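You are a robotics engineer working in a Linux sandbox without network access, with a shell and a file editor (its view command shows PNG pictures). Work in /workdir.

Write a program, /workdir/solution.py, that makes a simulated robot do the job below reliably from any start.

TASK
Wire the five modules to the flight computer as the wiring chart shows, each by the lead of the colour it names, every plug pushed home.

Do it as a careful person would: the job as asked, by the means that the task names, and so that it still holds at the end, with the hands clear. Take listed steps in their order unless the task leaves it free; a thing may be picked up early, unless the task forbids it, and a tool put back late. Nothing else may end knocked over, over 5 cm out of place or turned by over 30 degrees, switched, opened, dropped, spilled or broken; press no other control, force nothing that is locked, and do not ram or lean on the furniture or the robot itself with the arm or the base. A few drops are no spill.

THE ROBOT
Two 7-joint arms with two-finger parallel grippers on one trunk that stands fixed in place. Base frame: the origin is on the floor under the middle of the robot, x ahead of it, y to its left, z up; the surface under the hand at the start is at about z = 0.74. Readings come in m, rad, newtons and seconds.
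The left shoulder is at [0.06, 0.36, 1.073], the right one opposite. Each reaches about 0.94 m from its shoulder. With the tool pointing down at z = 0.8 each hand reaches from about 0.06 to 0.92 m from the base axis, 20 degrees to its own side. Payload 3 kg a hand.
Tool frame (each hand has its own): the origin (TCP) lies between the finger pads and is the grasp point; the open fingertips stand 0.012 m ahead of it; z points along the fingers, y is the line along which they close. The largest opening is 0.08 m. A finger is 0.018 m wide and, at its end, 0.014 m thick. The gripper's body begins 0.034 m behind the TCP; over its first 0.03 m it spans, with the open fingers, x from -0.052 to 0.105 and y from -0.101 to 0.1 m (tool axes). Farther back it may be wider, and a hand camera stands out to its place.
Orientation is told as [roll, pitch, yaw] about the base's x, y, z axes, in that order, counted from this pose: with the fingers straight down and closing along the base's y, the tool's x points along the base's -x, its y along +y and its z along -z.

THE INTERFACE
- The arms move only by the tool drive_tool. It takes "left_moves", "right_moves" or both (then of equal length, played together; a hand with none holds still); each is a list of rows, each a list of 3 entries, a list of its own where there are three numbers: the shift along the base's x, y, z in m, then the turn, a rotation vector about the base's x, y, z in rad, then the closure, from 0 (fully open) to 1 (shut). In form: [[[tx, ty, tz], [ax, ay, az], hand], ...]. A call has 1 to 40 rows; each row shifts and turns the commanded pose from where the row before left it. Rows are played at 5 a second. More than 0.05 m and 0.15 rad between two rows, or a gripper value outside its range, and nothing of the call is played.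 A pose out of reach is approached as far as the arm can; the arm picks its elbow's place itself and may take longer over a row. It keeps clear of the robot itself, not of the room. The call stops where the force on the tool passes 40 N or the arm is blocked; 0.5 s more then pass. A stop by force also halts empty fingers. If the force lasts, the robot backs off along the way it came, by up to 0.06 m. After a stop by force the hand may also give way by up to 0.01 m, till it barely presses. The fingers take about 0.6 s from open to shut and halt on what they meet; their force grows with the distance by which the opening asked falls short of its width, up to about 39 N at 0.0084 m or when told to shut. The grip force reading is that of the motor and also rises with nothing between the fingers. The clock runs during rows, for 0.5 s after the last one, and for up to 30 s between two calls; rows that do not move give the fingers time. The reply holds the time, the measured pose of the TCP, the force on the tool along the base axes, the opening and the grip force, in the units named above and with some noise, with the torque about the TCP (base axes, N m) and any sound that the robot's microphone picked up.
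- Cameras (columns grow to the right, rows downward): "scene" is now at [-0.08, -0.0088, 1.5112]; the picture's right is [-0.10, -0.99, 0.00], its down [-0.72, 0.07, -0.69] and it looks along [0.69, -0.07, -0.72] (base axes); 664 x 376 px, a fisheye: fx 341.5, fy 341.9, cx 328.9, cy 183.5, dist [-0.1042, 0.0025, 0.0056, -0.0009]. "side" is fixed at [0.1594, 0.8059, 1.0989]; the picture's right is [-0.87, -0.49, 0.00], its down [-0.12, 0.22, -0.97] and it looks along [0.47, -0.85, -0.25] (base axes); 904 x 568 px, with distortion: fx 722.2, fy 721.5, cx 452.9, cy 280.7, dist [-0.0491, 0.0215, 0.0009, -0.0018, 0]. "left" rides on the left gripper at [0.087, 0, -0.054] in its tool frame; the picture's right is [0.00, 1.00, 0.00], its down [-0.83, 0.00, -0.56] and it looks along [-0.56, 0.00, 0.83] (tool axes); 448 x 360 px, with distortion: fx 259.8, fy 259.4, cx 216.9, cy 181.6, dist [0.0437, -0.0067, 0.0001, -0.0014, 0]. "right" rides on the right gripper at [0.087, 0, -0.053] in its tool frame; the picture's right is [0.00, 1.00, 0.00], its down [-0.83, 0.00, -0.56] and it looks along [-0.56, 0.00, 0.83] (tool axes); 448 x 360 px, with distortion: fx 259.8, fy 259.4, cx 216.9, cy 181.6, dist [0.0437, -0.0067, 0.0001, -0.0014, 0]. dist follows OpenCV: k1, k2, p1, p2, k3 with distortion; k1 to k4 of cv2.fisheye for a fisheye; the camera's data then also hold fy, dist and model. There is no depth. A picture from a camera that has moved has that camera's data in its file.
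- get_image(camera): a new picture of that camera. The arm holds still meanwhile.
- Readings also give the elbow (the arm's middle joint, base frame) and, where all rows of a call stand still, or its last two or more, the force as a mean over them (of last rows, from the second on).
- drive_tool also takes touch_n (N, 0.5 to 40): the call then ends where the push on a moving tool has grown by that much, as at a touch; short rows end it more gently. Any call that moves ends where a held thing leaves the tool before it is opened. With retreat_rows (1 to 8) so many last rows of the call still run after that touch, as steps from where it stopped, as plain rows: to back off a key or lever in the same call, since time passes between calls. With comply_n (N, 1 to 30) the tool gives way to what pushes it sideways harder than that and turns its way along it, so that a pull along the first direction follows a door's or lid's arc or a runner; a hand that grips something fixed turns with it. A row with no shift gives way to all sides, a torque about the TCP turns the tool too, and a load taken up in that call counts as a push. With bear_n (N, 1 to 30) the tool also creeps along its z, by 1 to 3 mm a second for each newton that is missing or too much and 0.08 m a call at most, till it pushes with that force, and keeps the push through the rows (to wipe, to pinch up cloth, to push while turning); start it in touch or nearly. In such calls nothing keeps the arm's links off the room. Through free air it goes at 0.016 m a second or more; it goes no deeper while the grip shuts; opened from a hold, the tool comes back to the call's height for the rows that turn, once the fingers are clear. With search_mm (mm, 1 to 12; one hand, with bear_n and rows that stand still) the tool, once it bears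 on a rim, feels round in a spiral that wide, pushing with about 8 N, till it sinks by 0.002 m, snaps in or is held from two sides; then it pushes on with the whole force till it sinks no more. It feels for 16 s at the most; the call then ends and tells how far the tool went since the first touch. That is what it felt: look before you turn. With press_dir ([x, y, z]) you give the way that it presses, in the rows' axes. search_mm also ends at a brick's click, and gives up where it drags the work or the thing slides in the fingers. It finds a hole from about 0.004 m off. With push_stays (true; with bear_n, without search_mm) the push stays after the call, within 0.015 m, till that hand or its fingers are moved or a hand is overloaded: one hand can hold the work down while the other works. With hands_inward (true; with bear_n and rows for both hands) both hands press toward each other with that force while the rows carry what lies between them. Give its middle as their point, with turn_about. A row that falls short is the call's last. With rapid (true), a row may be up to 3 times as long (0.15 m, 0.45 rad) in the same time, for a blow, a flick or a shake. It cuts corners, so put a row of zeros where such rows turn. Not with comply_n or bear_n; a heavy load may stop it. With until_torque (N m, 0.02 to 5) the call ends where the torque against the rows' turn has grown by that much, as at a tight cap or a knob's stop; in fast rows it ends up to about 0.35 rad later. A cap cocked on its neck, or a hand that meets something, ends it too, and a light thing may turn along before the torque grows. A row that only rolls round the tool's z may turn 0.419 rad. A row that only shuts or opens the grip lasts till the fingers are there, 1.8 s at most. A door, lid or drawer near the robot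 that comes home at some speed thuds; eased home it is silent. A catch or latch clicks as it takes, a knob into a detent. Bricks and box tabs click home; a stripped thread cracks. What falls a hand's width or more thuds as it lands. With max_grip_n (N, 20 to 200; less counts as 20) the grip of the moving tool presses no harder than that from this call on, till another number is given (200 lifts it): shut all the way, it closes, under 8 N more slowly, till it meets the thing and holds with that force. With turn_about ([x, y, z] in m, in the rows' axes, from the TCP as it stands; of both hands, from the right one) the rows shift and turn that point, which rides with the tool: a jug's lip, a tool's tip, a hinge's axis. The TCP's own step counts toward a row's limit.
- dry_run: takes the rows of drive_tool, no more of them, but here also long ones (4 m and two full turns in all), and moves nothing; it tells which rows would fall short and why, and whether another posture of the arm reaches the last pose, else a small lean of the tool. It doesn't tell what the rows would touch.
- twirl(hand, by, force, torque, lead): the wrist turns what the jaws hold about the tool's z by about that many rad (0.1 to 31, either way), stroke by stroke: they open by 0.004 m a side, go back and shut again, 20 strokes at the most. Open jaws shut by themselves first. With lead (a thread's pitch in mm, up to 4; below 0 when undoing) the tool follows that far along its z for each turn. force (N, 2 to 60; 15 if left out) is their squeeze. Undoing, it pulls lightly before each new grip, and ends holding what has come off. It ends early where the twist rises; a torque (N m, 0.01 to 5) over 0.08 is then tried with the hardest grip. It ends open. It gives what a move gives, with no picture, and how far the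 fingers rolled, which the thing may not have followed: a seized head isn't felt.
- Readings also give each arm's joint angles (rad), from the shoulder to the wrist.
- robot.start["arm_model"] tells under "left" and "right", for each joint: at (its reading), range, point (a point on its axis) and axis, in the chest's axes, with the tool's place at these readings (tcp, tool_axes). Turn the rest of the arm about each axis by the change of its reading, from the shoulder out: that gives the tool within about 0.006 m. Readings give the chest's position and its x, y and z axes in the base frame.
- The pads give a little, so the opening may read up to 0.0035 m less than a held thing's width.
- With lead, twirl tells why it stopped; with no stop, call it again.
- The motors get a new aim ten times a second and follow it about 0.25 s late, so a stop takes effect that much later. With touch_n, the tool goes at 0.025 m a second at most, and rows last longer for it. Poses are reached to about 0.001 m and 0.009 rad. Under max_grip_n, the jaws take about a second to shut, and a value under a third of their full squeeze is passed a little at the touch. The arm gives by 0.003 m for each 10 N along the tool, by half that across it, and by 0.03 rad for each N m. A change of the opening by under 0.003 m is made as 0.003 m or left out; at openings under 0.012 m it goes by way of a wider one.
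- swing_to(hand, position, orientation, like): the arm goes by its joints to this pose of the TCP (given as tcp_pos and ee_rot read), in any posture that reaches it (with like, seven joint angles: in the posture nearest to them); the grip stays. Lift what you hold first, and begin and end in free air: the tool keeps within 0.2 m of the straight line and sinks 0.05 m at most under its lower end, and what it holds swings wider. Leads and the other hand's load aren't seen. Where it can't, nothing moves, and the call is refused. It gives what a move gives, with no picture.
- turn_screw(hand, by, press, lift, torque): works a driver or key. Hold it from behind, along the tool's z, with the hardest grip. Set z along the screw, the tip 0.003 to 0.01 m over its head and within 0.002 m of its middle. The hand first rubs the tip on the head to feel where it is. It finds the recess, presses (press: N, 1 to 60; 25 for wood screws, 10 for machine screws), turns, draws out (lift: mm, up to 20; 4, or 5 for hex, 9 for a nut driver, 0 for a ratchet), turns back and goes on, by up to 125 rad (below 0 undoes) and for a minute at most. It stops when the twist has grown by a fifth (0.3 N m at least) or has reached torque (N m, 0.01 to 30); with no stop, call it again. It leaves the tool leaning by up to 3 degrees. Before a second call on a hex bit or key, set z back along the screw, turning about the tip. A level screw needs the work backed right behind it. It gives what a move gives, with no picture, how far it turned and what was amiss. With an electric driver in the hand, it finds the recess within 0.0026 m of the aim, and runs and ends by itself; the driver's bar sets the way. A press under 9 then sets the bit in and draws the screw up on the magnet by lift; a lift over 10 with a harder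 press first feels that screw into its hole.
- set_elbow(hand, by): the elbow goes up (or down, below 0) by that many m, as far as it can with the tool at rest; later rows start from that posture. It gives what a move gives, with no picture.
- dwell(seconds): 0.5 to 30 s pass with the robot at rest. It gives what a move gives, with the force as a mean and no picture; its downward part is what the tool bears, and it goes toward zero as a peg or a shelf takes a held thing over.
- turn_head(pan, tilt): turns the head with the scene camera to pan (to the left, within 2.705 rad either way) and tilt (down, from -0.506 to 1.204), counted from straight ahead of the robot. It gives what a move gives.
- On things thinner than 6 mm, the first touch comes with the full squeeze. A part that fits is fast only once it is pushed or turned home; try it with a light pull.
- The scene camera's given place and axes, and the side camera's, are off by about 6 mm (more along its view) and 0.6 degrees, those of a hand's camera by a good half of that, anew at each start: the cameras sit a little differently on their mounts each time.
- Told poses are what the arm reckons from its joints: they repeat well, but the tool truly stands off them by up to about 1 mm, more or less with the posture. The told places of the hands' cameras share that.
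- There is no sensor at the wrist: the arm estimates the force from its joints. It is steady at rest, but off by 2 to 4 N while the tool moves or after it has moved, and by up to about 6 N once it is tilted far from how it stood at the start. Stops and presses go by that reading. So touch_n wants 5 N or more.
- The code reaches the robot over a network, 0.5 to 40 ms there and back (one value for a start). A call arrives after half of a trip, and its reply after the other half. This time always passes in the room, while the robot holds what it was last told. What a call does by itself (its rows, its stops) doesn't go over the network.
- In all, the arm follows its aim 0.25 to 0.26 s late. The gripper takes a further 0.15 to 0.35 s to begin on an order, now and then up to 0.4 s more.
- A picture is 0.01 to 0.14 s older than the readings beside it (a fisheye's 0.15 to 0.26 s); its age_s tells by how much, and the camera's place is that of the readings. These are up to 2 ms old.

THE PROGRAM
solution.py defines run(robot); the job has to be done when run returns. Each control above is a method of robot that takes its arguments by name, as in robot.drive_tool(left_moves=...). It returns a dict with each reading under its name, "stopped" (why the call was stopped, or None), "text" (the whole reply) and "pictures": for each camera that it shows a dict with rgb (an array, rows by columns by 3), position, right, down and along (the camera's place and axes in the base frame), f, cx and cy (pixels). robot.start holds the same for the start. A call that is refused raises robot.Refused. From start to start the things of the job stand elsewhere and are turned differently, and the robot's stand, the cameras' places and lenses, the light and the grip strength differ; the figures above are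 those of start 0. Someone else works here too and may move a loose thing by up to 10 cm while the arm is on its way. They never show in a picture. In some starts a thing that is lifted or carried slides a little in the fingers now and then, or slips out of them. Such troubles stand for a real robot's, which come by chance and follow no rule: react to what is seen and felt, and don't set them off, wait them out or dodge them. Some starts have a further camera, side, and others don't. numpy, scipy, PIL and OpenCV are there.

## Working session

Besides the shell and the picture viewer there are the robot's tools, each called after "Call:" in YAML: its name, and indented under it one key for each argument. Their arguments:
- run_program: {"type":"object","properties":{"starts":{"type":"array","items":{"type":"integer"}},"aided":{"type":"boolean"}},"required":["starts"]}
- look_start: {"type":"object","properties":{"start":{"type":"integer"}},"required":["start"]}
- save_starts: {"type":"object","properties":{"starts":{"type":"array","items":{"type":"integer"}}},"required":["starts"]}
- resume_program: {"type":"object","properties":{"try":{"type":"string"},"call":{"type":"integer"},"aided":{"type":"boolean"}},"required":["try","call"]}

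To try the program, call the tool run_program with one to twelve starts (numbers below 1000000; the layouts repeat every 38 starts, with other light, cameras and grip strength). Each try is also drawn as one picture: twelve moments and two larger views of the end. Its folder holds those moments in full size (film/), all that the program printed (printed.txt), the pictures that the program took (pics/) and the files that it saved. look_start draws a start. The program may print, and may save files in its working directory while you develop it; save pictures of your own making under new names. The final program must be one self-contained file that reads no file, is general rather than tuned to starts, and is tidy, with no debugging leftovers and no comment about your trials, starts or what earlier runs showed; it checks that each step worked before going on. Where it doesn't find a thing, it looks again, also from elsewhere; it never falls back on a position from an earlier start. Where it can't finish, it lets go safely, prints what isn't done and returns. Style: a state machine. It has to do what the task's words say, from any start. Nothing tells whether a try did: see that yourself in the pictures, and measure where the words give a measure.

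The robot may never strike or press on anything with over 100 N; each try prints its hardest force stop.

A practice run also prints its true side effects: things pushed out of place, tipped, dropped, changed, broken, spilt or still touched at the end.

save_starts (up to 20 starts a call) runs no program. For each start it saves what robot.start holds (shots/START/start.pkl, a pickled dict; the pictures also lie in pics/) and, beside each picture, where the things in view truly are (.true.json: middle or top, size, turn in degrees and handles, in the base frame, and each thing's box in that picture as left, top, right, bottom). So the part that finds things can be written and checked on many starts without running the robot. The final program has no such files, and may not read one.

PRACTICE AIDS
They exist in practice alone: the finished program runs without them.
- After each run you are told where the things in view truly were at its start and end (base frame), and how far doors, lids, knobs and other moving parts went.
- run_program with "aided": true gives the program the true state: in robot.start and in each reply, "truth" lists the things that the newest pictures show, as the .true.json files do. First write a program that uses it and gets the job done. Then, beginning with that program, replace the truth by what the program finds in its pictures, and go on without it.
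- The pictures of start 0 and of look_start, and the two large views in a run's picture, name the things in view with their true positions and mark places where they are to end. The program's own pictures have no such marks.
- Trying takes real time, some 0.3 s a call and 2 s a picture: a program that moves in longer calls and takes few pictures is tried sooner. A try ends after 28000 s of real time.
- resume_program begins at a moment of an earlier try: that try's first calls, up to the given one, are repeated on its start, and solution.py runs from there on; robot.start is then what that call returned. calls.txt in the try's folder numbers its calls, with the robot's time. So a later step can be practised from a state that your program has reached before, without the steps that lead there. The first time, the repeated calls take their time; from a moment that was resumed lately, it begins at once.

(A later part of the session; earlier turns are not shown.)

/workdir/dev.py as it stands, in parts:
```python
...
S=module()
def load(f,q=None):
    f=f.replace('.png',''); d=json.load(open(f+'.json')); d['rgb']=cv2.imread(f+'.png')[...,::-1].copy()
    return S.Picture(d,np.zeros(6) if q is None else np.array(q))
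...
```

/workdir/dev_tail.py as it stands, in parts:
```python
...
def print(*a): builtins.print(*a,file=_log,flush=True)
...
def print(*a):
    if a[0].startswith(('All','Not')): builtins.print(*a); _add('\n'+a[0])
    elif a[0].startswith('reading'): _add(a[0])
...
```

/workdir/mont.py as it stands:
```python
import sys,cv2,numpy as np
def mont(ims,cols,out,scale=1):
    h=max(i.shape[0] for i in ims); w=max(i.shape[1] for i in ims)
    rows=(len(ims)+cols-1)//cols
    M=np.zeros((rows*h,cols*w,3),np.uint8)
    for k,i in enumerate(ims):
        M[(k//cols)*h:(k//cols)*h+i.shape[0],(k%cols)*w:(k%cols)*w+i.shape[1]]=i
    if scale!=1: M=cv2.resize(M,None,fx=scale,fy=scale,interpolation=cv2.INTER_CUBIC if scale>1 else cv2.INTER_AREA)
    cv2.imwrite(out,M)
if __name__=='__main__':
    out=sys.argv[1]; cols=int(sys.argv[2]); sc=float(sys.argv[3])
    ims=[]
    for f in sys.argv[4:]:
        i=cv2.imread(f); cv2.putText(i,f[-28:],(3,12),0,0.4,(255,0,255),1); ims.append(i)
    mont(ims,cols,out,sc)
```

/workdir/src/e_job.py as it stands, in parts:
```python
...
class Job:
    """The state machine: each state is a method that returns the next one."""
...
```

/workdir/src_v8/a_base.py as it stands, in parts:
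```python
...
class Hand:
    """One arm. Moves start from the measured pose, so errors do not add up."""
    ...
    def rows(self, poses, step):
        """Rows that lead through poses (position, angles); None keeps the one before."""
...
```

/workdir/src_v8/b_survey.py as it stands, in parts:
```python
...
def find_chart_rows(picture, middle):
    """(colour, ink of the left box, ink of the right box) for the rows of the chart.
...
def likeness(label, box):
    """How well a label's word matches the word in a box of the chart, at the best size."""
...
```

Call:
run_program:
  starts: [76,77,78,79,80,81,82,83,88,89,93,113]

```text
start 76: the program ran to its end; ended at 1240 s after 604 calls; force stops 0; side effects: none; picture: runs/055_start76/film.png
truly, at the start (base frame, m): white lead middle [0.659, 0.143, 0.743]; white plug middle [0.702, 0.38, 0.746], turned -10.0 degrees; white plug middle [0.619, -0.094, 0.746], turned 176.0 degrees; green lead middle [0.504, 0.044, 0.743]; green plug middle [0.516, 0.284, 0.746], turned -3.0 degrees; green plug middle [0.491, -0.196, 0.746], turned 177.0 degrees; yellow lead middle [0.593, -0.014, 0.743]; yellow plug middle [0.568, 0.225, 0.746], turned 6.0 degrees; yellow plug middle [0.618, -0.254, 0.746], turned -174.0 degrees; blue lead middle [0.651, -0.078, 0.743]; blue plug middle [0.653, 0.164, 0.747], turned -1.0 degrees; blue plug middle [0.648, -0.321, 0.747], turned 179.0 degrees; red lead middle [0.552, -0.083, 0.743]; red plug middle [0.54, 0.158, 0.746], turned 3.0 degrees; red plug middle [0.564, -0.323, 0.746], turned -177.0 degrees; wiring chart middle [0.909, 0.017, 0.885], turned -89.0 degrees
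truly, at the end (base frame, m): white lead middle [0.61, 0.209, 0.753]; white plug middle [0.72, 0.335, 0.773], turned -90.0 degrees; white plug middle [0.72, 0.079, 0.774], turned -90.0 degrees; green lead middle [0.606, 0.106, 0.755]; green plug middle [0.72, 0.225, 0.774], turned -90.0 degrees; green plug middle [0.72, -0.009, 0.773], turned -90.0 degrees; yellow lead middle [0.615, -0.025, 0.755]; yellow plug middle [0.72, 0.123, 0.773], turned -88.0 degrees; yellow plug middle [0.72, -0.155, 0.775], turned -90.0 degrees; blue lead middle [0.623, -0.109, 0.752]; blue plug middle [0.722, 0.035, 0.774], turned -90.0 degrees; blue plug middle [0.723, -0.255, 0.774], turned -90.0 degrees; red lead middle [0.619, -0.2, 0.755]; red plug middle [0.721, -0.053, 0.774], turned -90.0 degrees; red plug middle [0.721, -0.354, 0.774], turned -91.0 degrees
push_home: the yellow plug did not go home
All five modules are wired.

start 77: the program ran to its end; ended at 1147 s after 591 calls; force stops 0; side effects: none; picture: runs/055_start77/film.png
truly, at the start (base frame, m): white lead middle [0.688, 0.12, 0.743]; white plug middle [0.678, 0.36, 0.746], turned 2.0 degrees; white plug middle [0.698, -0.12, 0.746], turned -178.0 degrees; green lead middle [0.499, 0.092, 0.743]; green plug middle [0.512, 0.332, 0.746], turned -3.0 degrees; green plug middle [0.485, -0.148, 0.746], turned 177.0 degrees; yellow lead middle [0.615, 0.025, 0.744]; yellow plug middle [0.644, 0.263, 0.746], turned -8.0 degrees; yellow plug middle [0.579, -0.212, 0.746], turned 172.0 degrees; blue lead middle [0.668, -0.118, 0.743]; blue plug middle [0.671, 0.125, 0.747], turned -1.0 degrees; blue plug middle [0.666, -0.36, 0.747], turned 179.0 degrees; red lead middle [0.583,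 -0.01, 0.743]; red plug middle [0.54, 0.225, 0.746], turned 8.0 degrees; red plug middle [0.625, -0.243, 0.746], turned 178.0 degrees
truly, at the end (base frame, m): white lead middle [0.61, 0.257, 0.753]; white plug middle [0.72, 0.385, 0.774], turned -90.0 degrees; white plug middle [0.72, 0.129, 0.773], turned -90.0 degrees; green lead middle [0.606, 0.157, 0.754]; green plug middle [0.72, 0.275, 0.774], turned -90.0 degrees; green plug middle [0.72, 0.041, 0.774], turned -90.0 degrees; yellow lead middle [0.616, 0.018, 0.756]; yellow plug middle [0.72, 0.173, 0.774], turned -88.0 degrees; yellow plug middle [0.72, -0.105, 0.773], turned -90.0 degrees; blue lead middle [0.618, -0.048, 0.755]; blue plug middle [0.722, 0.085, 0.774], turned -90.0 degrees; blue plug middle [0.723, -0.204, 0.774], turned -90.0 degrees; red lead middle [0.62, -0.156, 0.754]; red plug middle [0.721, -0.003, 0.774], turned -90.0 degrees; red plug middle [0.721, -0.305, 0.774], turned -90.0 degrees
push_home: the blue plug did not go home
All five modules are wired.

start 78: the program ran to its end; ended at 1121 s after 578 calls; force stops 0; side effects: none; picture: runs/055_start78/film.png
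truly, at the start (base frame, m): white lead middle [0.62, 0.145, 0.743]; white plug middle [0.643, 0.384, 0.746], turned -6.0 degrees; white plug middle [0.632, -0.092, 0.746], turned -167.0 degrees; green lead middle [0.453, 0.123, 0.743]; green plug middle [0.456, 0.364, 0.746], turned -1.0 degrees; green plug middle [0.45, -0.117, 0.746], turned 179.0 degrees; yellow lead middle [0.599, 0.07, 0.745]; yellow plug middle [0.536, 0.296, 0.746], turned 2.0 degrees; yellow plug middle [0.644, -0.157, 0.746], turned 173.0 degrees; blue lead middle [0.569, -0.083, 0.743]; blue plug middle [0.604, 0.154, 0.747], turned -1.0 degrees; blue plug middle [0.551, -0.323, 0.747], turned 180.0 degrees; red lead middle [0.621, 0.018, 0.744]; red plug middle [0.65, 0.255, 0.746], turned -2.0 degrees; red plug middle [0.571, -0.216, 0.746], turned 167.0 degrees; wiring chart middle [0.851, 0.04, 0.885], turned -90.0 degrees
truly, at the end (base frame, m): white lead middle [0.584, 0.219, 0.755]; white plug middle [0.67, 0.385, 0.773], turned -90.0 degrees; white plug middle [0.67, 0.128, 0.774], turned -89.0 degrees; green lead middle [0.555, 0.158, 0.754]; green plug middle [0.67, 0.275, 0.773], turned -90.0 degrees; green plug middle [0.67, 0.041, 0.774], turned -91.0 degrees; yellow lead middle [0.574, 0.011, 0.754]; yellow plug middle [0.67, 0.172, 0.774], turned -89.0 degrees; yellow plug middle [0.67, -0.105, 0.774], turned -90.0 degrees; blue lead middle [0.576, -0.04, 0.753]; blue plug middle [0.672, 0.085, 0.774], turned -91.0 degrees; blue plug middle [0.673, -0.205, 0.774], turned -90.0 degrees; red lead middle [0.57, -0.157, 0.754]; red plug middle [0.671, -0.003, 0.774], turned -89.0 degrees; red plug middle [0.671, -0.305, 0.774], turned -90.0 degrees
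pick_up: the right hand falls short of its goal
put_down: the plug was held back or slipped out
All five modules are wired.

start 79: the program ran to its end; ended at 1258 s after 642 calls; force stops 3, the hardest at 40 N; side effects: none; picture: runs/055_start79/film.png
truly, at the start (base frame, m): white lead middle [0.675, 0.147, 0.743]; white plug middle [0.655, 0.387, 0.746], turned 4.0 degrees; white plug middle [0.705, -0.092, 0.746], turned -172.0 degrees; green lead middle [0.505, 0.082, 0.743]; green plug middle [0.493, 0.322, 0.746], turned 3.0 degrees; green plug middle [0.516, -0.158, 0.746], turned -177.0 degrees; yellow lead middle [0.612, -0.016, 0.743]; yellow plug middle [0.64, 0.222, 0.746], turned -1.0 degrees; yellow plug middle [0.567, -0.252, 0.746], turned 168.0 degrees; blue lead middle [0.663, -0.121, 0.744]; blue plug middle [0.684, 0.117, 0.747], turned -14.0 degrees; blue plug middle [0.66, -0.362, 0.747], turned 173.0 degrees; red lead middle [0.631, -0.216, 0.743]; red plug middle [0.721, 0.005, 0.747], turned -31.0 degrees; red plug middle [0.572, -0.449, 0.746], turned 165.0 degrees; wiring chart middle [0.905, -0.09, 0.885], turned -89.0 degrees
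truly, at the end (base frame, m): white lead middle [0.609, 0.157, 0.754]; white plug middle [0.72, 0.285, 0.774], turned -90.0 degrees; white plug middle [0.72, 0.029, 0.774], turned -90.0 degrees; green lead middle [0.608, 0.052, 0.755]; green plug middle [0.72, 0.175, 0.774], turned -90.0 degrees; green plug middle [0.72, -0.059, 0.774], turned -89.0 degrees; yellow lead middle [0.613, -0.067, 0.757]; yellow plug middle [0.72, 0.073, 0.774], turned -90.0 degrees; yellow plug middle [0.721, -0.205, 0.774], turned -90.0 degrees; blue lead middle [0.631, -0.145, 0.753]; blue plug middle [0.722, -0.014, 0.774], turned -90.0 degrees; blue plug middle [0.723, -0.305, 0.774], turned -90.0 degrees; red lead middle [0.638, -0.266, 0.754]; red plug middle [0.721, -0.103, 0.774], turned -90.0 degrees; red plug middle [0.721, -0.405, 0.775], turned -90.0 degrees
All five modules are wired.

start 80: the program ran to its end; ended at 1166 s after 592 calls; force stops 0; side effects: none; picture: runs/055_start80/film.png
truly, at the start (base frame, m): white lead middle [0.653, 0.193, 0.743]; white plug middle [0.687, 0.432, 0.746], turned -8.0 degrees; white plug middle [0.618, -0.044, 0.746], turned 172.0 degrees; green lead middle [0.521, 0.183, 0.743]; green plug middle [0.55, 0.422, 0.746], turned -8.0 degrees; green plug middle [0.487, -0.055, 0.746], turned 173.0 degrees; yellow lead middle [0.578, -0.005, 0.743]; yellow plug middle [0.54, 0.232, 0.746], turned 9.0 degrees; yellow plug middle [0.615, -0.243, 0.746], turned -171.0 degrees; blue lead middle [0.657, -0.119, 0.743]; blue plug middle [0.686, 0.122, 0.747], turned -7.0 degrees; blue plug middle [0.628, -0.36, 0.747], turned 173.0 degrees; red lead middle [0.51, -0.092, 0.744]; red plug middle [0.464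, 0.142, 0.746], turned 25.0 degrees; red plug middle [0.515, -0.332, 0.746], turned 180.0 degrees
truly, at the end (base frame, m): white lead middle [0.609, 0.209, 0.755]; white plug middle [0.72, 0.335, 0.775], turned -89.0 degrees; white plug middle [0.72, 0.079, 0.774], turned -90.0 degrees; green lead middle [0.606, 0.107, 0.754]; green plug middle [0.72, 0.225, 0.773], turned -90.0 degrees; green plug middle [0.72, -0.008, 0.774], turned -91.0 degrees; yellow lead middle [0.628, -0.045, 0.758]; yellow plug middle [0.72, 0.123, 0.774], turned -90.0 degrees; yellow plug middle [0.72, -0.155, 0.774], turned -90.0 degrees; blue lead middle [0.619, -0.116, 0.754]; blue plug middle [0.722, 0.035, 0.774], turned -89.0 degrees; blue plug middle [0.723, -0.255, 0.774], turned -90.0 degrees; red lead middle [0.629, -0.18, 0.758]; red plug middle [0.721, -0.053, 0.774], turned -90.0 degrees; red plug middle [0.721, -0.355, 0.774], turned -90.0 degrees
push_home: something is in the way before the socket
pick_up: the fingers meet something beside the plug
All five modules are wired.

start 81: the program ran to its end; ended at 1062 s after 570 calls; force stops 0; side effects: none; picture: runs/055_start81/film.png
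truly, at the start (base frame, m): white lead middle [0.586, 0.143, 0.743]; white plug middle [0.608, 0.383, 0.746], turned -2.0 degrees; white plug middle [0.54, -0.092, 0.746], turned 164.0 degrees; green lead middle [0.511, 0.18, 0.743]; green plug middle [0.549, 0.418, 0.746], turned -9.0 degrees; green plug middle [0.472, -0.057, 0.746], turned 171.0 degrees; yellow lead middle [0.611, -0.012, 0.744]; yellow plug middle [0.561, 0.216, 0.746], turned -3.0 degrees; yellow plug middle [0.636, -0.24, 0.746], turned 163.0 degrees; blue lead middle [0.578, -0.124, 0.744]; blue plug middle [0.607, 0.115, 0.748], turned -6.0 degrees; blue plug middle [0.542, -0.361, 0.747], turned 171.0 degrees; red lead middle [0.616, -0.032, 0.744]; red plug middle [0.648, 0.205, 0.746], turned -6.0 degrees; red plug middle [0.576, -0.269, 0.746], turned 175.0 degrees; wiring chart middle [0.851, -0.01, 0.885], turned -90.0 degrees
truly, at the end (base frame, m): white lead middle [0.574, 0.225, 0.753]; white plug middle [0.67, 0.335, 0.774], turned -90.0 degrees; white plug middle [0.67, 0.079, 0.774], turned -90.0 degrees; green lead middle [0.555, 0.107, 0.753]; green plug middle [0.67, 0.225, 0.773], turned -90.0 degrees; green plug middle [0.67, -0.009, 0.773], turned -90.0 degrees; yellow lead middle [0.568, -0.026, 0.753]; yellow plug middle [0.67, 0.123, 0.774], turned -90.0 degrees; yellow plug middle [0.671, -0.155, 0.774], turned -90.0 degrees; blue lead middle [0.568, -0.12, 0.756]; blue plug middle [0.672, 0.035, 0.774], turned -90.0 degrees; blue plug middle [0.673, -0.255, 0.774], turned -90.0 degrees; red lead middle [0.574, -0.187, 0.754]; red plug middle [0.671, -0.053, 0.774], turned -90.0 degrees; red plug middle [0.671, -0.355, 0.774], turned -90.0 degrees
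rake: the fingers do not get in behind the plug
All five modules are wired.

start 82: the program ran to its end; ended at 1499 s after 772 calls; force stops 2, the hardest at 40 N; side effects: none; picture: runs/055_start82/film.png
truly, at the start (base frame, m): white lead middle [0.687, 0.106, 0.743]; white plug middle [0.678, 0.347, 0.746], turned 2.0 degrees; white plug middle [0.698, -0.134, 0.746], turned -177.0 degrees; green lead middle [0.502, 0.126, 0.743]; green plug middle [0.501, 0.367, 0.746], turned 0.0 degrees; green plug middle [0.504, -0.114, 0.746], turned -180.0 degrees; yellow lead middle [0.559, 0.014, 0.743]; yellow plug middle [0.539, 0.253, 0.746], turned 5.0 degrees; yellow plug middle [0.579, -0.226, 0.746], turned -175.0 degrees; blue lead middle [0.653, -0.077, 0.744]; blue plug middle [0.708, 0.159, 0.747], turned -14.0 degrees; blue plug middle [0.604, -0.316, 0.747], turned 168.0 degrees; red lead middle [0.543, -0.115, 0.744]; red plug middle [0.563, 0.125, 0.747], turned -4.0 degrees; red plug middle [0.522, -0.355, 0.746], turned 175.0 degrees; wiring chart middle [0.906, -0.013, 0.885], turned -90.0 degrees
truly, at the end (base frame, m): white lead middle [0.609, 0.209, 0.756]; white plug middle [0.72, 0.336, 0.775], turned -91.0 degrees; white plug middle [0.72, 0.079, 0.774], turned -90.0 degrees; green lead middle [0.606, 0.106, 0.754]; green plug middle [0.72, 0.225, 0.774], turned -90.0 degrees; green plug middle [0.72, -0.009, 0.774], turned -90.0 degrees; yellow lead middle [0.625, -0.038, 0.76]; yellow plug middle [0.72, 0.123, 0.775], turned -90.0 degrees; yellow plug middle [0.72, -0.154, 0.774], turned -92.0 degrees; blue lead middle [0.615, -0.111, 0.755]; blue plug middle [0.723, 0.035, 0.774], turned -90.0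 degrees; blue plug middle [0.723, -0.254, 0.774], turned -90.0 degrees; red lead middle [0.619, -0.199, 0.755]; red plug middle [0.721, -0.053, 0.774], turned -90.0 degrees; red plug middle [0.721, -0.355, 0.774], turned -90.0 degrees
take_cable: the fingers meet something beside the plug
All five modules are wired.

start 83: the program ran to its end; ended at 1042 s after 522 calls; force stops 0; side effects: none; picture: runs/055_start83/film.png
truly, at the start (base frame, m): white lead middle [0.597, 0.164, 0.746]; white plug middle [0.581, 0.401, 0.746], turned 0.0 degrees; white plug middle [0.573, -0.056, 0.747], turned 142.0 degrees; green lead middle [0.471, 0.109, 0.743]; green plug middle [0.493, 0.348, 0.746], turned -5.0 degrees; green plug middle [0.449, -0.131, 0.746], turned 175.0 degrees; yellow lead middle [0.625, -0.052, 0.745]; yellow plug middle [0.545, 0.164, 0.746], turned 42.0 degrees; yellow plug middle [0.648, -0.289, 0.746], turned -176.0 degrees; blue lead middle [0.602, 0.027, 0.744]; blue plug middle [0.549, 0.26, 0.747], turned 16.0 degrees; blue plug middle [0.61, -0.209, 0.747], turned 174.0 degrees; red lead middle [0.488, -0.007, 0.743]; red plug middle [0.51, 0.233, 0.746], turned -6.0 degrees; red plug middle [0.475, -0.247, 0.746], turned 178.0 degrees; wiring chart middle [0.849, -0.015, 0.885], turned -90.0 degrees
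truly, at the end (base frame, m): white lead middle [0.568, 0.275, 0.754]; white plug middle [0.67, 0.386, 0.775], turned -91.0 degrees; white plug middle [0.67, 0.129, 0.775], turned -90.0 degrees; green lead middle [0.556, 0.157, 0.755]; green plug middle [0.67, 0.276, 0.774], turned -91.0 degrees; green plug middle [0.67, 0.041, 0.774], turned -90.0 degrees; yellow lead middle [0.57, 0.018, 0.753]; yellow plug middle [0.67, 0.173, 0.774], turned -89.0 degrees; yellow plug middle [0.67, -0.105, 0.773], turned -90.0 degrees; blue lead middle [0.575, -0.07, 0.753]; blue plug middle [0.672, 0.085, 0.774], turned -90.0 degrees; blue plug middle [0.673, -0.205, 0.774], turned -90.0 degrees; red lead middle [0.569, -0.15, 0.756]; red plug middle [0.671, -0.003, 0.774], turned -90.0 degrees; red plug middle [0.671, -0.305, 0.774], turned -90.0 degrees
push_home: the yellow plug did not go home
All five modules are wired.

start 88: the program ran to its end; ended at 1189 s after 617 calls; force stops 0; side effects: none; picture: runs/055_start88/film.png
truly, at the start (base frame, m): white lead middle [0.607, 0.022, 0.743]; white plug middle [0.654, 0.259, 0.746], turned -11.0 degrees; white plug middle [0.561, -0.214, 0.746], turned 169.0 degrees; green lead middle [0.467, 0.058, 0.743]; green plug middle [0.482, 0.297, 0.746], turned -4.0 degrees; green plug middle [0.451, -0.183, 0.746], turned 176.0 degrees; yellow lead middle [0.531, -0.068, 0.743]; yellow plug middle [0.504, 0.171, 0.746], turned 7.0 degrees; yellow plug middle [0.558, -0.306, 0.746], turned -173.0 degrees; blue lead middle [0.644, -0.174, 0.743]; blue plug middle [0.64, 0.069, 0.747], turned 1.0 degrees; blue plug middle [0.647, -0.416, 0.747], turned -179.0 degrees; red lead middle [0.469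, -0.193, 0.743]; red plug middle [0.498, 0.046, 0.746], turned -7.0 degrees; red plug middle [0.439, -0.432, 0.746], turned 173.0 degrees; wiring chart middle [0.851, -0.018, 0.885], turned -89.0 degrees
truly, at the end (base frame, m): white lead middle [0.559, 0.158, 0.755]; white plug middle [0.67, 0.285, 0.774], turned -90.0 degrees; white plug middle [0.67, 0.029, 0.774], turned -90.0 degrees; green lead middle [0.556, 0.057, 0.754]; green plug middle [0.67, 0.175, 0.774], turned -90.0 degrees; green plug middle [0.67, -0.059, 0.774], turned -90.0 degrees; yellow lead middle [0.565, -0.08, 0.757]; yellow plug middle [0.67, 0.073, 0.774], turned -89.0 degrees; yellow plug middle [0.671, -0.205, 0.774], turned -90.0 degrees; blue lead middle [0.568, -0.15, 0.755]; blue plug middle [0.672, -0.015, 0.774], turned -90.0 degrees; blue plug middle [0.673, -0.305, 0.774], turned -90.0 degrees; red lead middle [0.569, -0.249, 0.756]; red plug middle [0.671, -0.103, 0.774], turned -90.0 degrees; red plug middle [0.671, -0.405, 0.774], turned -90.0 degrees
All five modules are wired.

start 89: the program ran to its end; ended at 2075 s after 1066 calls; force stops 0; side effects: none; picture: runs/055_start89/film.png
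truly, at the start (base frame, m): white lead middle [0.577, 0.119, 0.743]; white plug middle [0.583, 0.359, 0.746], turned -1.0 degrees; white plug middle [0.553, -0.12, 0.746], turned 169.0 degrees; green lead middle [0.396, -0.09, 0.743]; green plug middle [0.405, 0.151, 0.746], turned -2.0 degrees; green plug middle [0.387, -0.33, 0.746], turned 178.0 degrees; yellow lead middle [0.516, -0.038, 0.747]; yellow plug middle [0.53, 0.202, 0.748], turned -74.0 degrees; yellow plug middle [0.473, -0.274, 0.748], turned 34.0 degrees; blue lead middle [0.575, -0.198, 0.743]; blue plug middle [0.585, 0.044, 0.747], turned -1.0 degrees; blue plug middle [0.565, -0.44, 0.747], turned 178.0 degrees; red lead middle [0.468, -0.149, 0.743]; red plug middle [0.418, 0.086, 0.746], turned 12.0 degrees; red plug middle [0.518, -0.384, 0.746], turned -170.0 degrees; wiring chart middle [0.799, -0.067, 0.885], turned -89.0 degrees
truly, at the end (base frame, m): white lead middle [0.511, 0.154, 0.753]; white plug middle [0.62, 0.285, 0.774], turned -90.0 degrees; white plug middle [0.62, 0.029, 0.774], turned -90.0 degrees; green lead middle [0.505, 0.06, 0.754]; green plug middle [0.62, 0.175, 0.774], turned -90.0 degrees; green plug middle [0.62, -0.059, 0.774], turned -90.0 degrees; yellow lead middle [0.521, -0.057, 0.757]; yellow plug middle [0.62, 0.073, 0.774], turned 90.0 degrees; yellow plug middle [0.62, -0.205, 0.773], turned 90.0 degrees; blue lead middle [0.515, -0.163, 0.755]; blue plug middle [0.622, -0.016, 0.773], turned -88.0 degrees; blue plug middle [0.622, -0.305, 0.774], turned -90.0 degrees; red lead middle [0.519, -0.253, 0.755]; red plug middle [0.621, -0.103, 0.774], turned -90.0 degrees; red plug middle [0.621, -0.405, 0.774], turned -90.0 degrees
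reading the chart: the labels do not match the chart clearly
push_home: the yellow plug did not go home
put_down: the plug was held back or slipped out
push_again: the fingers meet something beside the plug
inspect: the yellow plug is not where it seemed to be
inspect: the white plug is not where it seemed to be
bring_near: the plug was held back or slipped out
put_down: the plug was held back or slipped out
put_down: the plug was held back or slipped out
put_down: the plug was held back or slipped out
push_again: the fingers meet something beside the plug
inspect: the yellow plug is not where it seemed to be
All five modules are wired.

start 93: the program ran to its end; ended at 1034 s after 531 calls; force stops 0; side effects: none; picture: runs/055_start93/film.png
truly, at the start (base frame, m): white lead middle [0.658, 0.201, 0.743]; white plug middle [0.629, 0.44, 0.746], turned 8.0 degrees; white plug middle [0.674, -0.038, 0.746], turned -179.0 degrees; green lead middle [0.509, 0.213, 0.743]; green plug middle [0.5, 0.453, 0.746], turned 2.0 degrees; green plug middle [0.518, -0.028, 0.746], turned -178.0 degrees; yellow lead middle [0.653, 0.112, 0.745]; yellow plug middle [0.69, 0.342, 0.746], turned 7.0 degrees; yellow plug middle [0.567, -0.11, 0.746], turned 163.0 degrees; blue lead middle [0.701, -0.102, 0.743]; blue plug middle [0.69, 0.14, 0.747], turned 2.0 degrees; blue plug middle [0.712, -0.345, 0.747], turned -177.0 degrees; red lead middle [0.602, 0.028, 0.743]; red plug middle [0.583, 0.268, 0.746], turned 2.0 degrees; red plug middle [0.604, -0.211, 0.746], turned 172.0 degrees; wiring chart middle [0.904, 0.02, 0.885], turned -88.0 degrees
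truly, at the end (base frame, m): white lead middle [0.61, 0.257, 0.754]; white plug middle [0.72, 0.385, 0.774], turned -90.0 degrees; white plug middle [0.72, 0.129, 0.774], turned -90.0 degrees; green lead middle [0.606, 0.159, 0.755]; green plug middle [0.72, 0.275, 0.774], turned -90.0 degrees; green plug middle [0.72, 0.041, 0.774], turned -90.0 degrees; yellow lead middle [0.614, 0.024, 0.757]; yellow plug middle [0.72, 0.173, 0.774], turned -89.0 degrees; yellow plug middle [0.72, -0.105, 0.775], turned -90.0 degrees; blue lead middle [0.619, -0.05, 0.755]; blue plug middle [0.722, 0.085, 0.774], turned -90.0 degrees; blue plug middle [0.723, -0.205, 0.774], turned -90.0 degrees; red lead middle [0.62, -0.156, 0.754]; red plug middle [0.721, -0.003, 0.774], turned -90.0 degrees; red plug middle [0.721, -0.305, 0.774], turned -90.0 degrees
All five modules are wired.

start 113: the program ran to its end; ended at 1585 s after 816 calls; force stops 1, the hardest at 40 N; side effects: none; picture: runs/055_start113/film.png
truly, at the start (base frame, m): white lead middle [0.638, 0.246, 0.743]; white plug middle [0.647, 0.487, 0.746], turned -2.0 degrees; white plug middle [0.629, 0.006, 0.746], turned 178.0 degrees; green lead middle [0.564, 0.124, 0.743]; green plug middle [0.567, 0.364, 0.746], turned 0.0 degrees; green plug middle [0.557, -0.117, 0.746], turned 178.0 degrees; yellow lead middle [0.61, 0.043, 0.744]; yellow plug middle [0.702, 0.261, 0.746], turned -34.0 degrees; yellow plug middle [0.581, -0.193, 0.746], turned 179.0 degrees; blue lead middle [0.677, -0.005, 0.744]; blue plug middle [0.717, 0.233, 0.747], turned -12.0 degrees; blue plug middle [0.646, -0.244, 0.747], turned 177.0 degrees; red lead middle [0.657, -0.171, 0.743]; red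 plug middle [0.701, 0.063, 0.747], turned -12.0 degrees; red plug middle [0.606, -0.404, 0.746], turned 172.0 degrees; wiring chart middle [0.909, 0.0, 0.885], turned -91.0 degrees
truly, at the end (base frame, m): white lead middle [0.609, 0.256, 0.756]; white plug middle [0.72, 0.385, 0.774], turned -90.0 degrees; white plug middle [0.72, 0.129, 0.774], turned -90.0 degrees; green lead middle [0.606, 0.16, 0.753]; green plug middle [0.72, 0.275, 0.774], turned -90.0 degrees; green plug middle [0.72, 0.042, 0.774], turned -91.0 degrees; yellow lead middle [0.613, 0.034, 0.757]; yellow plug middle [0.72, 0.173, 0.774], turned -90.0 degrees; yellow plug middle [0.72, -0.104, 0.774], turned -90.0 degrees; blue lead middle [0.617, -0.065, 0.754]; blue plug middle [0.722, 0.085, 0.774], turned -90.0 degrees; blue plug middle [0.723, -0.205, 0.774], turned -90.0 degrees; red lead middle [0.619, -0.15, 0.756]; red plug middle [0.721, -0.003, 0.774], turned -90.0 degrees; red plug middle [0.721, -0.305, 0.774], turned -90.0 degrees
All five modules are wired.
```

```bash
cd /workdir; cp solution.py solution_v8.py; ls runs/055_start89/pics | head -8; ls runs/055_start89/pics | wc -l; cat runs/055_start89/pics/$(ls runs/055_start89/pics | grep json | sed -n 6p); sed -n 1,60p dev.py
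```

```text
000_left.json
000_left.png
000_right.json
000_right.png
000_scene.json
000_scene.png
000_side.json
000_side.png
672
{"position": [0.4365, -0.0431, 1.0147], "right": [0.0053, 1.0, -0.0003], "down": [0.284, -0.0012, 0.9588], "along": [0.9588, -0.0053, -0.284], "f": 259.8, "cx": 216.9, "cy": 181.6, "fy": 259.4, "dist": [0.0437, -0.0067, 0.0001, -0.0014, 0], "model": "radial", "age_s": 0.035}import json,glob,cv2,numpy as np,sys,types,pickle,time
from mont import mont
def module(parts='abcde'):
    src=''.join(open(f).read() for f in sorted(glob.glob('/workdir/src/*.py')) if f.split('/')[-1][0] in parts)
    m=types.ModuleType('sol'); sys.modules['sol']=m; open('/tmp/sol_dev.py','w').write(src); exec(compile(src,'/tmp/sol_dev.py','exec'),m.__dict__); return m
S=module()
def load(f,q=None):
    f=f.replace('.png',''); d=json.load(open(f+'.json')); d['rgb']=cv2.imread(f+'.png')[...,::-1].copy()
    return S.Picture(d,np.zeros(6) if q is None else np.array(q))
def data(run):
    info,log=pickle.load(open(glob.glob(f'/workdir/runs/{run}/data.pkl')[0],'rb'))
    for x in log: x['p']=S.Picture(x['pic'],info[x['side']]['mount'] if x['side'] in info else np.zeros(6))
    return info,log
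def bgr(x): return np.ascontiguousarray(x[...,::-1])
STARTS=(2,3,7,11,15,16,20,26)
def units(m): return [S.Unit(m.copy(),.226,.076)]+[S.Unit(m+S.vec(0,d,0),.058,.066) for d in(.3,.19,-.19,-.29,-.39)]
def tplugs(truth,col):
    ld=[x for x in truth if x['name']==col+' lead']; out=[]
    for t in truth:
        if t['name']==col+' plug':
            c=np.array(t['centre']); h=np.radians(t['yaw']+90)
            if ld:
                e=min(np.array(ld[0]['corners']),key=lambda e:np.linalg.norm(e-c)); d=c-e; h2=np.arctan2(d[1],d[0])
                if abs(S.wrap(h-h2))>.2: h=h2
            out.append((c,h,t))
    return out
PAL=dict(white=(255,255,255),green=(0,255,0),yellow=(0,255,255),blue=(255,90,0),red=(0,0,255))
def paint(layers): return np.uint8(np.clip(sum(layers[c][...,None]*np.array(PAL[c]) for c in PAL),0,255))
def data2(run):
    info,log=pickle.load(open(f'/workdir/runs/{run}/data2.pkl','rb'))
    info['U']=[S.Unit(*u) for u in info['units']]
    for x in log:
        x['pic']['rgb']=cv2.imdecode(x['pic']['rgb'],1); x['p']=S.Picture(x['pic'],info['mount'][x['side']])
    return info,log
def after(log,n,tag,k=3): return [x for x in log if x['n']>n and x['tag']==tag][:k]
def crop(x,c,w=150,h=120,f=2):
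    u,v=x['p'].project(np.array(c)); return cv2.resize(cv2.getRectSubPix(bgr(x['p'].rgb),(w,h),(float(u),float(v))),None,fx=f,fy=f,interpolation=cv2.INTER_CUBIC)
def topview(info,xs,step=.001):
    face=info['U'][0].face
    pts=S.grid(S.vec(face[0]+.03,face[1]+.55,S.TABLE+.005),(0,-step,0),(-step,0,0),int(1.1/step),int(.34/step))
    W=[x['p'].sample(pts,x['p'].clear)/np.linalg.norm(pts-x['p'].place,axis=2)**30 for x in xs]
    k=np.argmax(W,0); I=np.array([x['p'].sample(pts,bgr(x['p'].rgb)) for x in xs])
    return np.take_along_axis(I,k[None,...,None],0)[0]
```

View /workdir/runs/055_start89/film.png

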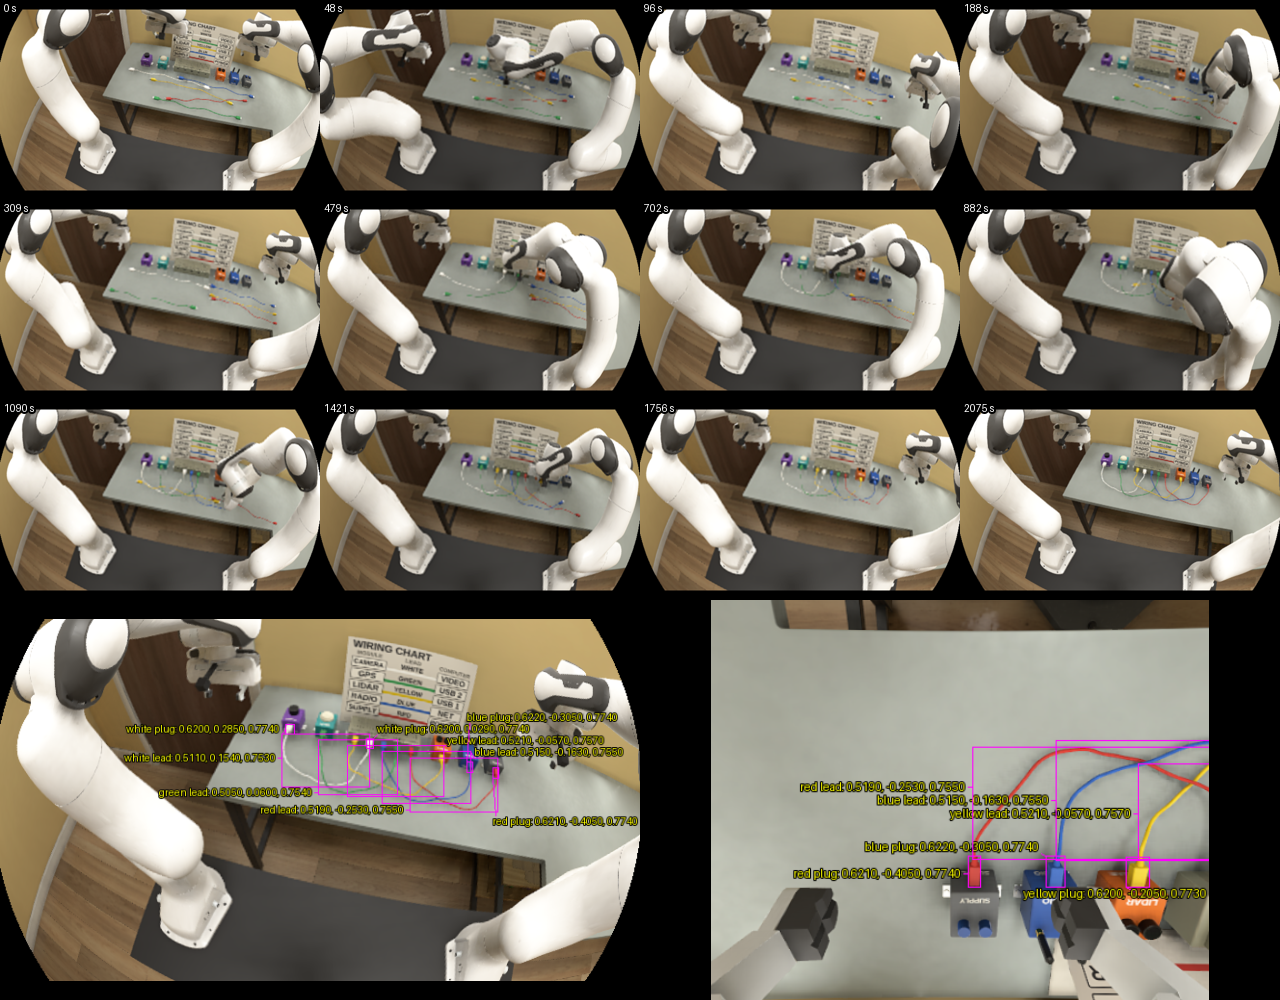

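```bash
cd /workdir && cat > replay.py <<'E'
"""Replays the survey on saved pictures; caches (readings, middle, module_labels)."""
from dev import *
import os,itertools
from multiprocessing import Pool
class Done(Exception): pass
def survey(run):
    F=sorted([f for f in glob.glob(run+'/pics/*.png') if not os.path.basename(f).startswith('000')],key=lambda f:int(os.path.basename(f).split('_')[0]))
    it=iter(F); out={}
    j=S.Job.__new__(S.Job); j.surveys=0; j.units=[]; j.sockets=[]; j.hands=[]
    for side in ('left','right'):
        h=S.Hand.__new__(S.Hand); h.side=side; h.sign=1 if side=='left' else -1; h.mount=np.zeros(6)
        h.look_from=lambda p,a,h=h: load(next(it),h.mount); j.hands.append(h)
    j.use=lambda h: setattr(j,'hand',h)
    def rc(readings,middle,labels): out.update(r=readings,m=middle,l=labels); raise Done
    S.read_chart=rc
    try: j.survey()
    except Done: pass
    return out
def margins(run):
    o=survey(run); res=[]
    for pic,pl in o['r']:
        try: rows=S.find_chart_rows(pic,o['m'])
        except S.Trouble as t: res.append(str(t)); continue
        r=[]
        for side,labels,want in ((1,o['l'],'red blue yellow green white'),(2,pl,'yellow white blue green red')):
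            table=np.array([[S.likeness(l,row[side]) for row in rows] for l in labels])
            orders=np.array(list(itertools.permutations(range(len(rows)),len(labels)))); sc=table[np.arange(5),orders]
            b,a=np.argsort(sc.sum(1))[-2:]
            r+=[round(float(sc[a].min()),2),round(float(sc[a].sum()-sc[b].sum()),3),' '.join(rows[k][0] for k in orders[a])==want]
        res.append(r)
    return run,res
if __name__=='__main__':
    runs=sorted(sum((glob.glob(f'runs/{b}_*') for b in sys.argv[1:]),[]))
    R=Pool(8).map(margins,runs); pickle.dump(R,open('/tmp/margins.pkl','wb'))
    A=np.array([r for _,res in R for r in res if not isinstance(r,str)],float)
    print(len(R),len(A),'wrong',np.sum(A[:,[2,5]]==0),'\n',np.percentile(A[:,[0,1,3,4]],[0,5,25,50],axis=0).round(3))
    for run,res in R:
        if any(isinstance(r,str) or min(r[0],r[3])<.62 or min(r[1],r[4])<.07 for r in res): print(run,res)
E
time python3 replay.py 043 047 049 054 055
```

```text
56 112 wrong 1 
 [[0.74  0.375 0.43  0.029]
 [0.766 0.399 0.82  0.104]
 [0.82  0.461 0.85  0.134]
 [0.85  0.482 0.87  0.154]]
runs/055_start89 [[0.87, 0.465, True, 0.43, 0.029, False], [0.78, 0.378, True, 0.87, 0.185, True]]
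real	2m32.928s
user	4m57.777s
sys	0m3.249s
```

```bash
cd /workdir && cmp solution.py solution_v8.py && echo same && wc -l solution.py && cat build.sh && cat replay.py && grep -n "def " solution.py | wc -l && ls
```

```text
same
1445 solution.py
#!/bin/bash
cd /workdir; if [ "$1" = final ]; then cat src/*.py > solution.py; else cat src/*.py dev_tail.py > solution.py; fi; python3 -m py_compile solution.py && wc -l solution.py
"""Replays the survey on saved pictures; caches (readings, middle, module_labels)."""
from dev import *
import os,itertools
from multiprocessing import Pool
class Done(Exception): pass
def survey(run):
    F=sorted([f for f in glob.glob(run+'/pics/*.png') if not os.path.basename(f).startswith('000')],key=lambda f:int(os.path.basename(f).split('_')[0]))
    it=iter(F); out={}
    j=S.Job.__new__(S.Job); j.surveys=0; j.units=[]; j.sockets=[]; j.hands=[]
    for side in ('left','right'):
        h=S.Hand.__new__(S.Hand); h.side=side; h.sign=1 if side=='left' else -1; h.mount=np.zeros(6)
        h.look_from=lambda p,a,h=h: load(next(it),h.mount); j.hands.append(h)
    j.use=lambda h: setattr(j,'hand',h)
    def rc(readings,middle,labels): out.update(r=readings,m=middle,l=labels); raise Done
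    S.read_chart=rc
    try: j.survey()
    except Done: pass
    return out
def margins(run):
    o=survey(run); res=[]
    for pic,pl in o['r']:
        try: rows=S.find_chart_rows(pic,o['m'])
        except S.Trouble as t: res.append(str(t)); continue
        r=[]
        for side,labels,want in ((1,o['l'],'red blue yellow green white'),(2,pl,'yellow white blue green red')):
            table=np.array([[S.likeness(l,row[side]) for row in rows] for l in labels])
            orders=np.array(list(itertools.permutations(range(len(rows)),len(labels)))); sc=table[np.arange(5),orders]
            b,a=np.argsort(sc.sum(1))[-2:]
            r+=[round(float(sc[a].min()),2),round(float(sc[a].sum()-sc[b].sum()),3),' '.join(rows[k][0] for k in orders[a])==want]
        res.append(r)
    return run,res
if __name__=='__main__':
    runs=sorted(sum((glob.glob(f'runs/{b}_*') for b in sys.argv[1:]),[]))
    R=Pool(8).map(margins,runs); pickle.dump(R,open('/tmp/margins.pkl','wb'))
    A=np.array([r for _,res in R for r in res if not isinstance(r,str)],float)
    print(len(R),len(A),'wrong',np.sum(A[:,[2,5]]==0),'\n',np.percentile(A[:,[0,1,3,4]],[0,5,25,50],axis=0).round(3))
    for run,res in R:
        if any(isinstance(r,str) or min(r[0],r[3])<.62 or min(r[1],r[4])<.07 for r in res): print(run,res)
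123
__pycache__
ba.pkl
ba.py
build.sh
c.py
c2.py
cal1.py
cal2.py
collect_tail.py
dev.py
dev_tail.py
e1.py
e10.py
e11.py
e12.py
e13.py
e2.py
e3.py
e4.py
e5.py
e6.py
e7.py
e8.py
e9.py
exp.py
geo.py
hist.py
lg.sh
lib0.py
lib1.py
mont.py
pad.npy
pics
r13.sh
replay.py
runs
shots
solution.py
solution_v8.py
src
src_v1
src_v2
src_v3
src_v4
src_v5
src_v6
src_v7
src_v8
start0
sub.py
t1.py
t2.py
t3.py
t4.py
t5.py
t6.py
t7.py
v
xs.py
```

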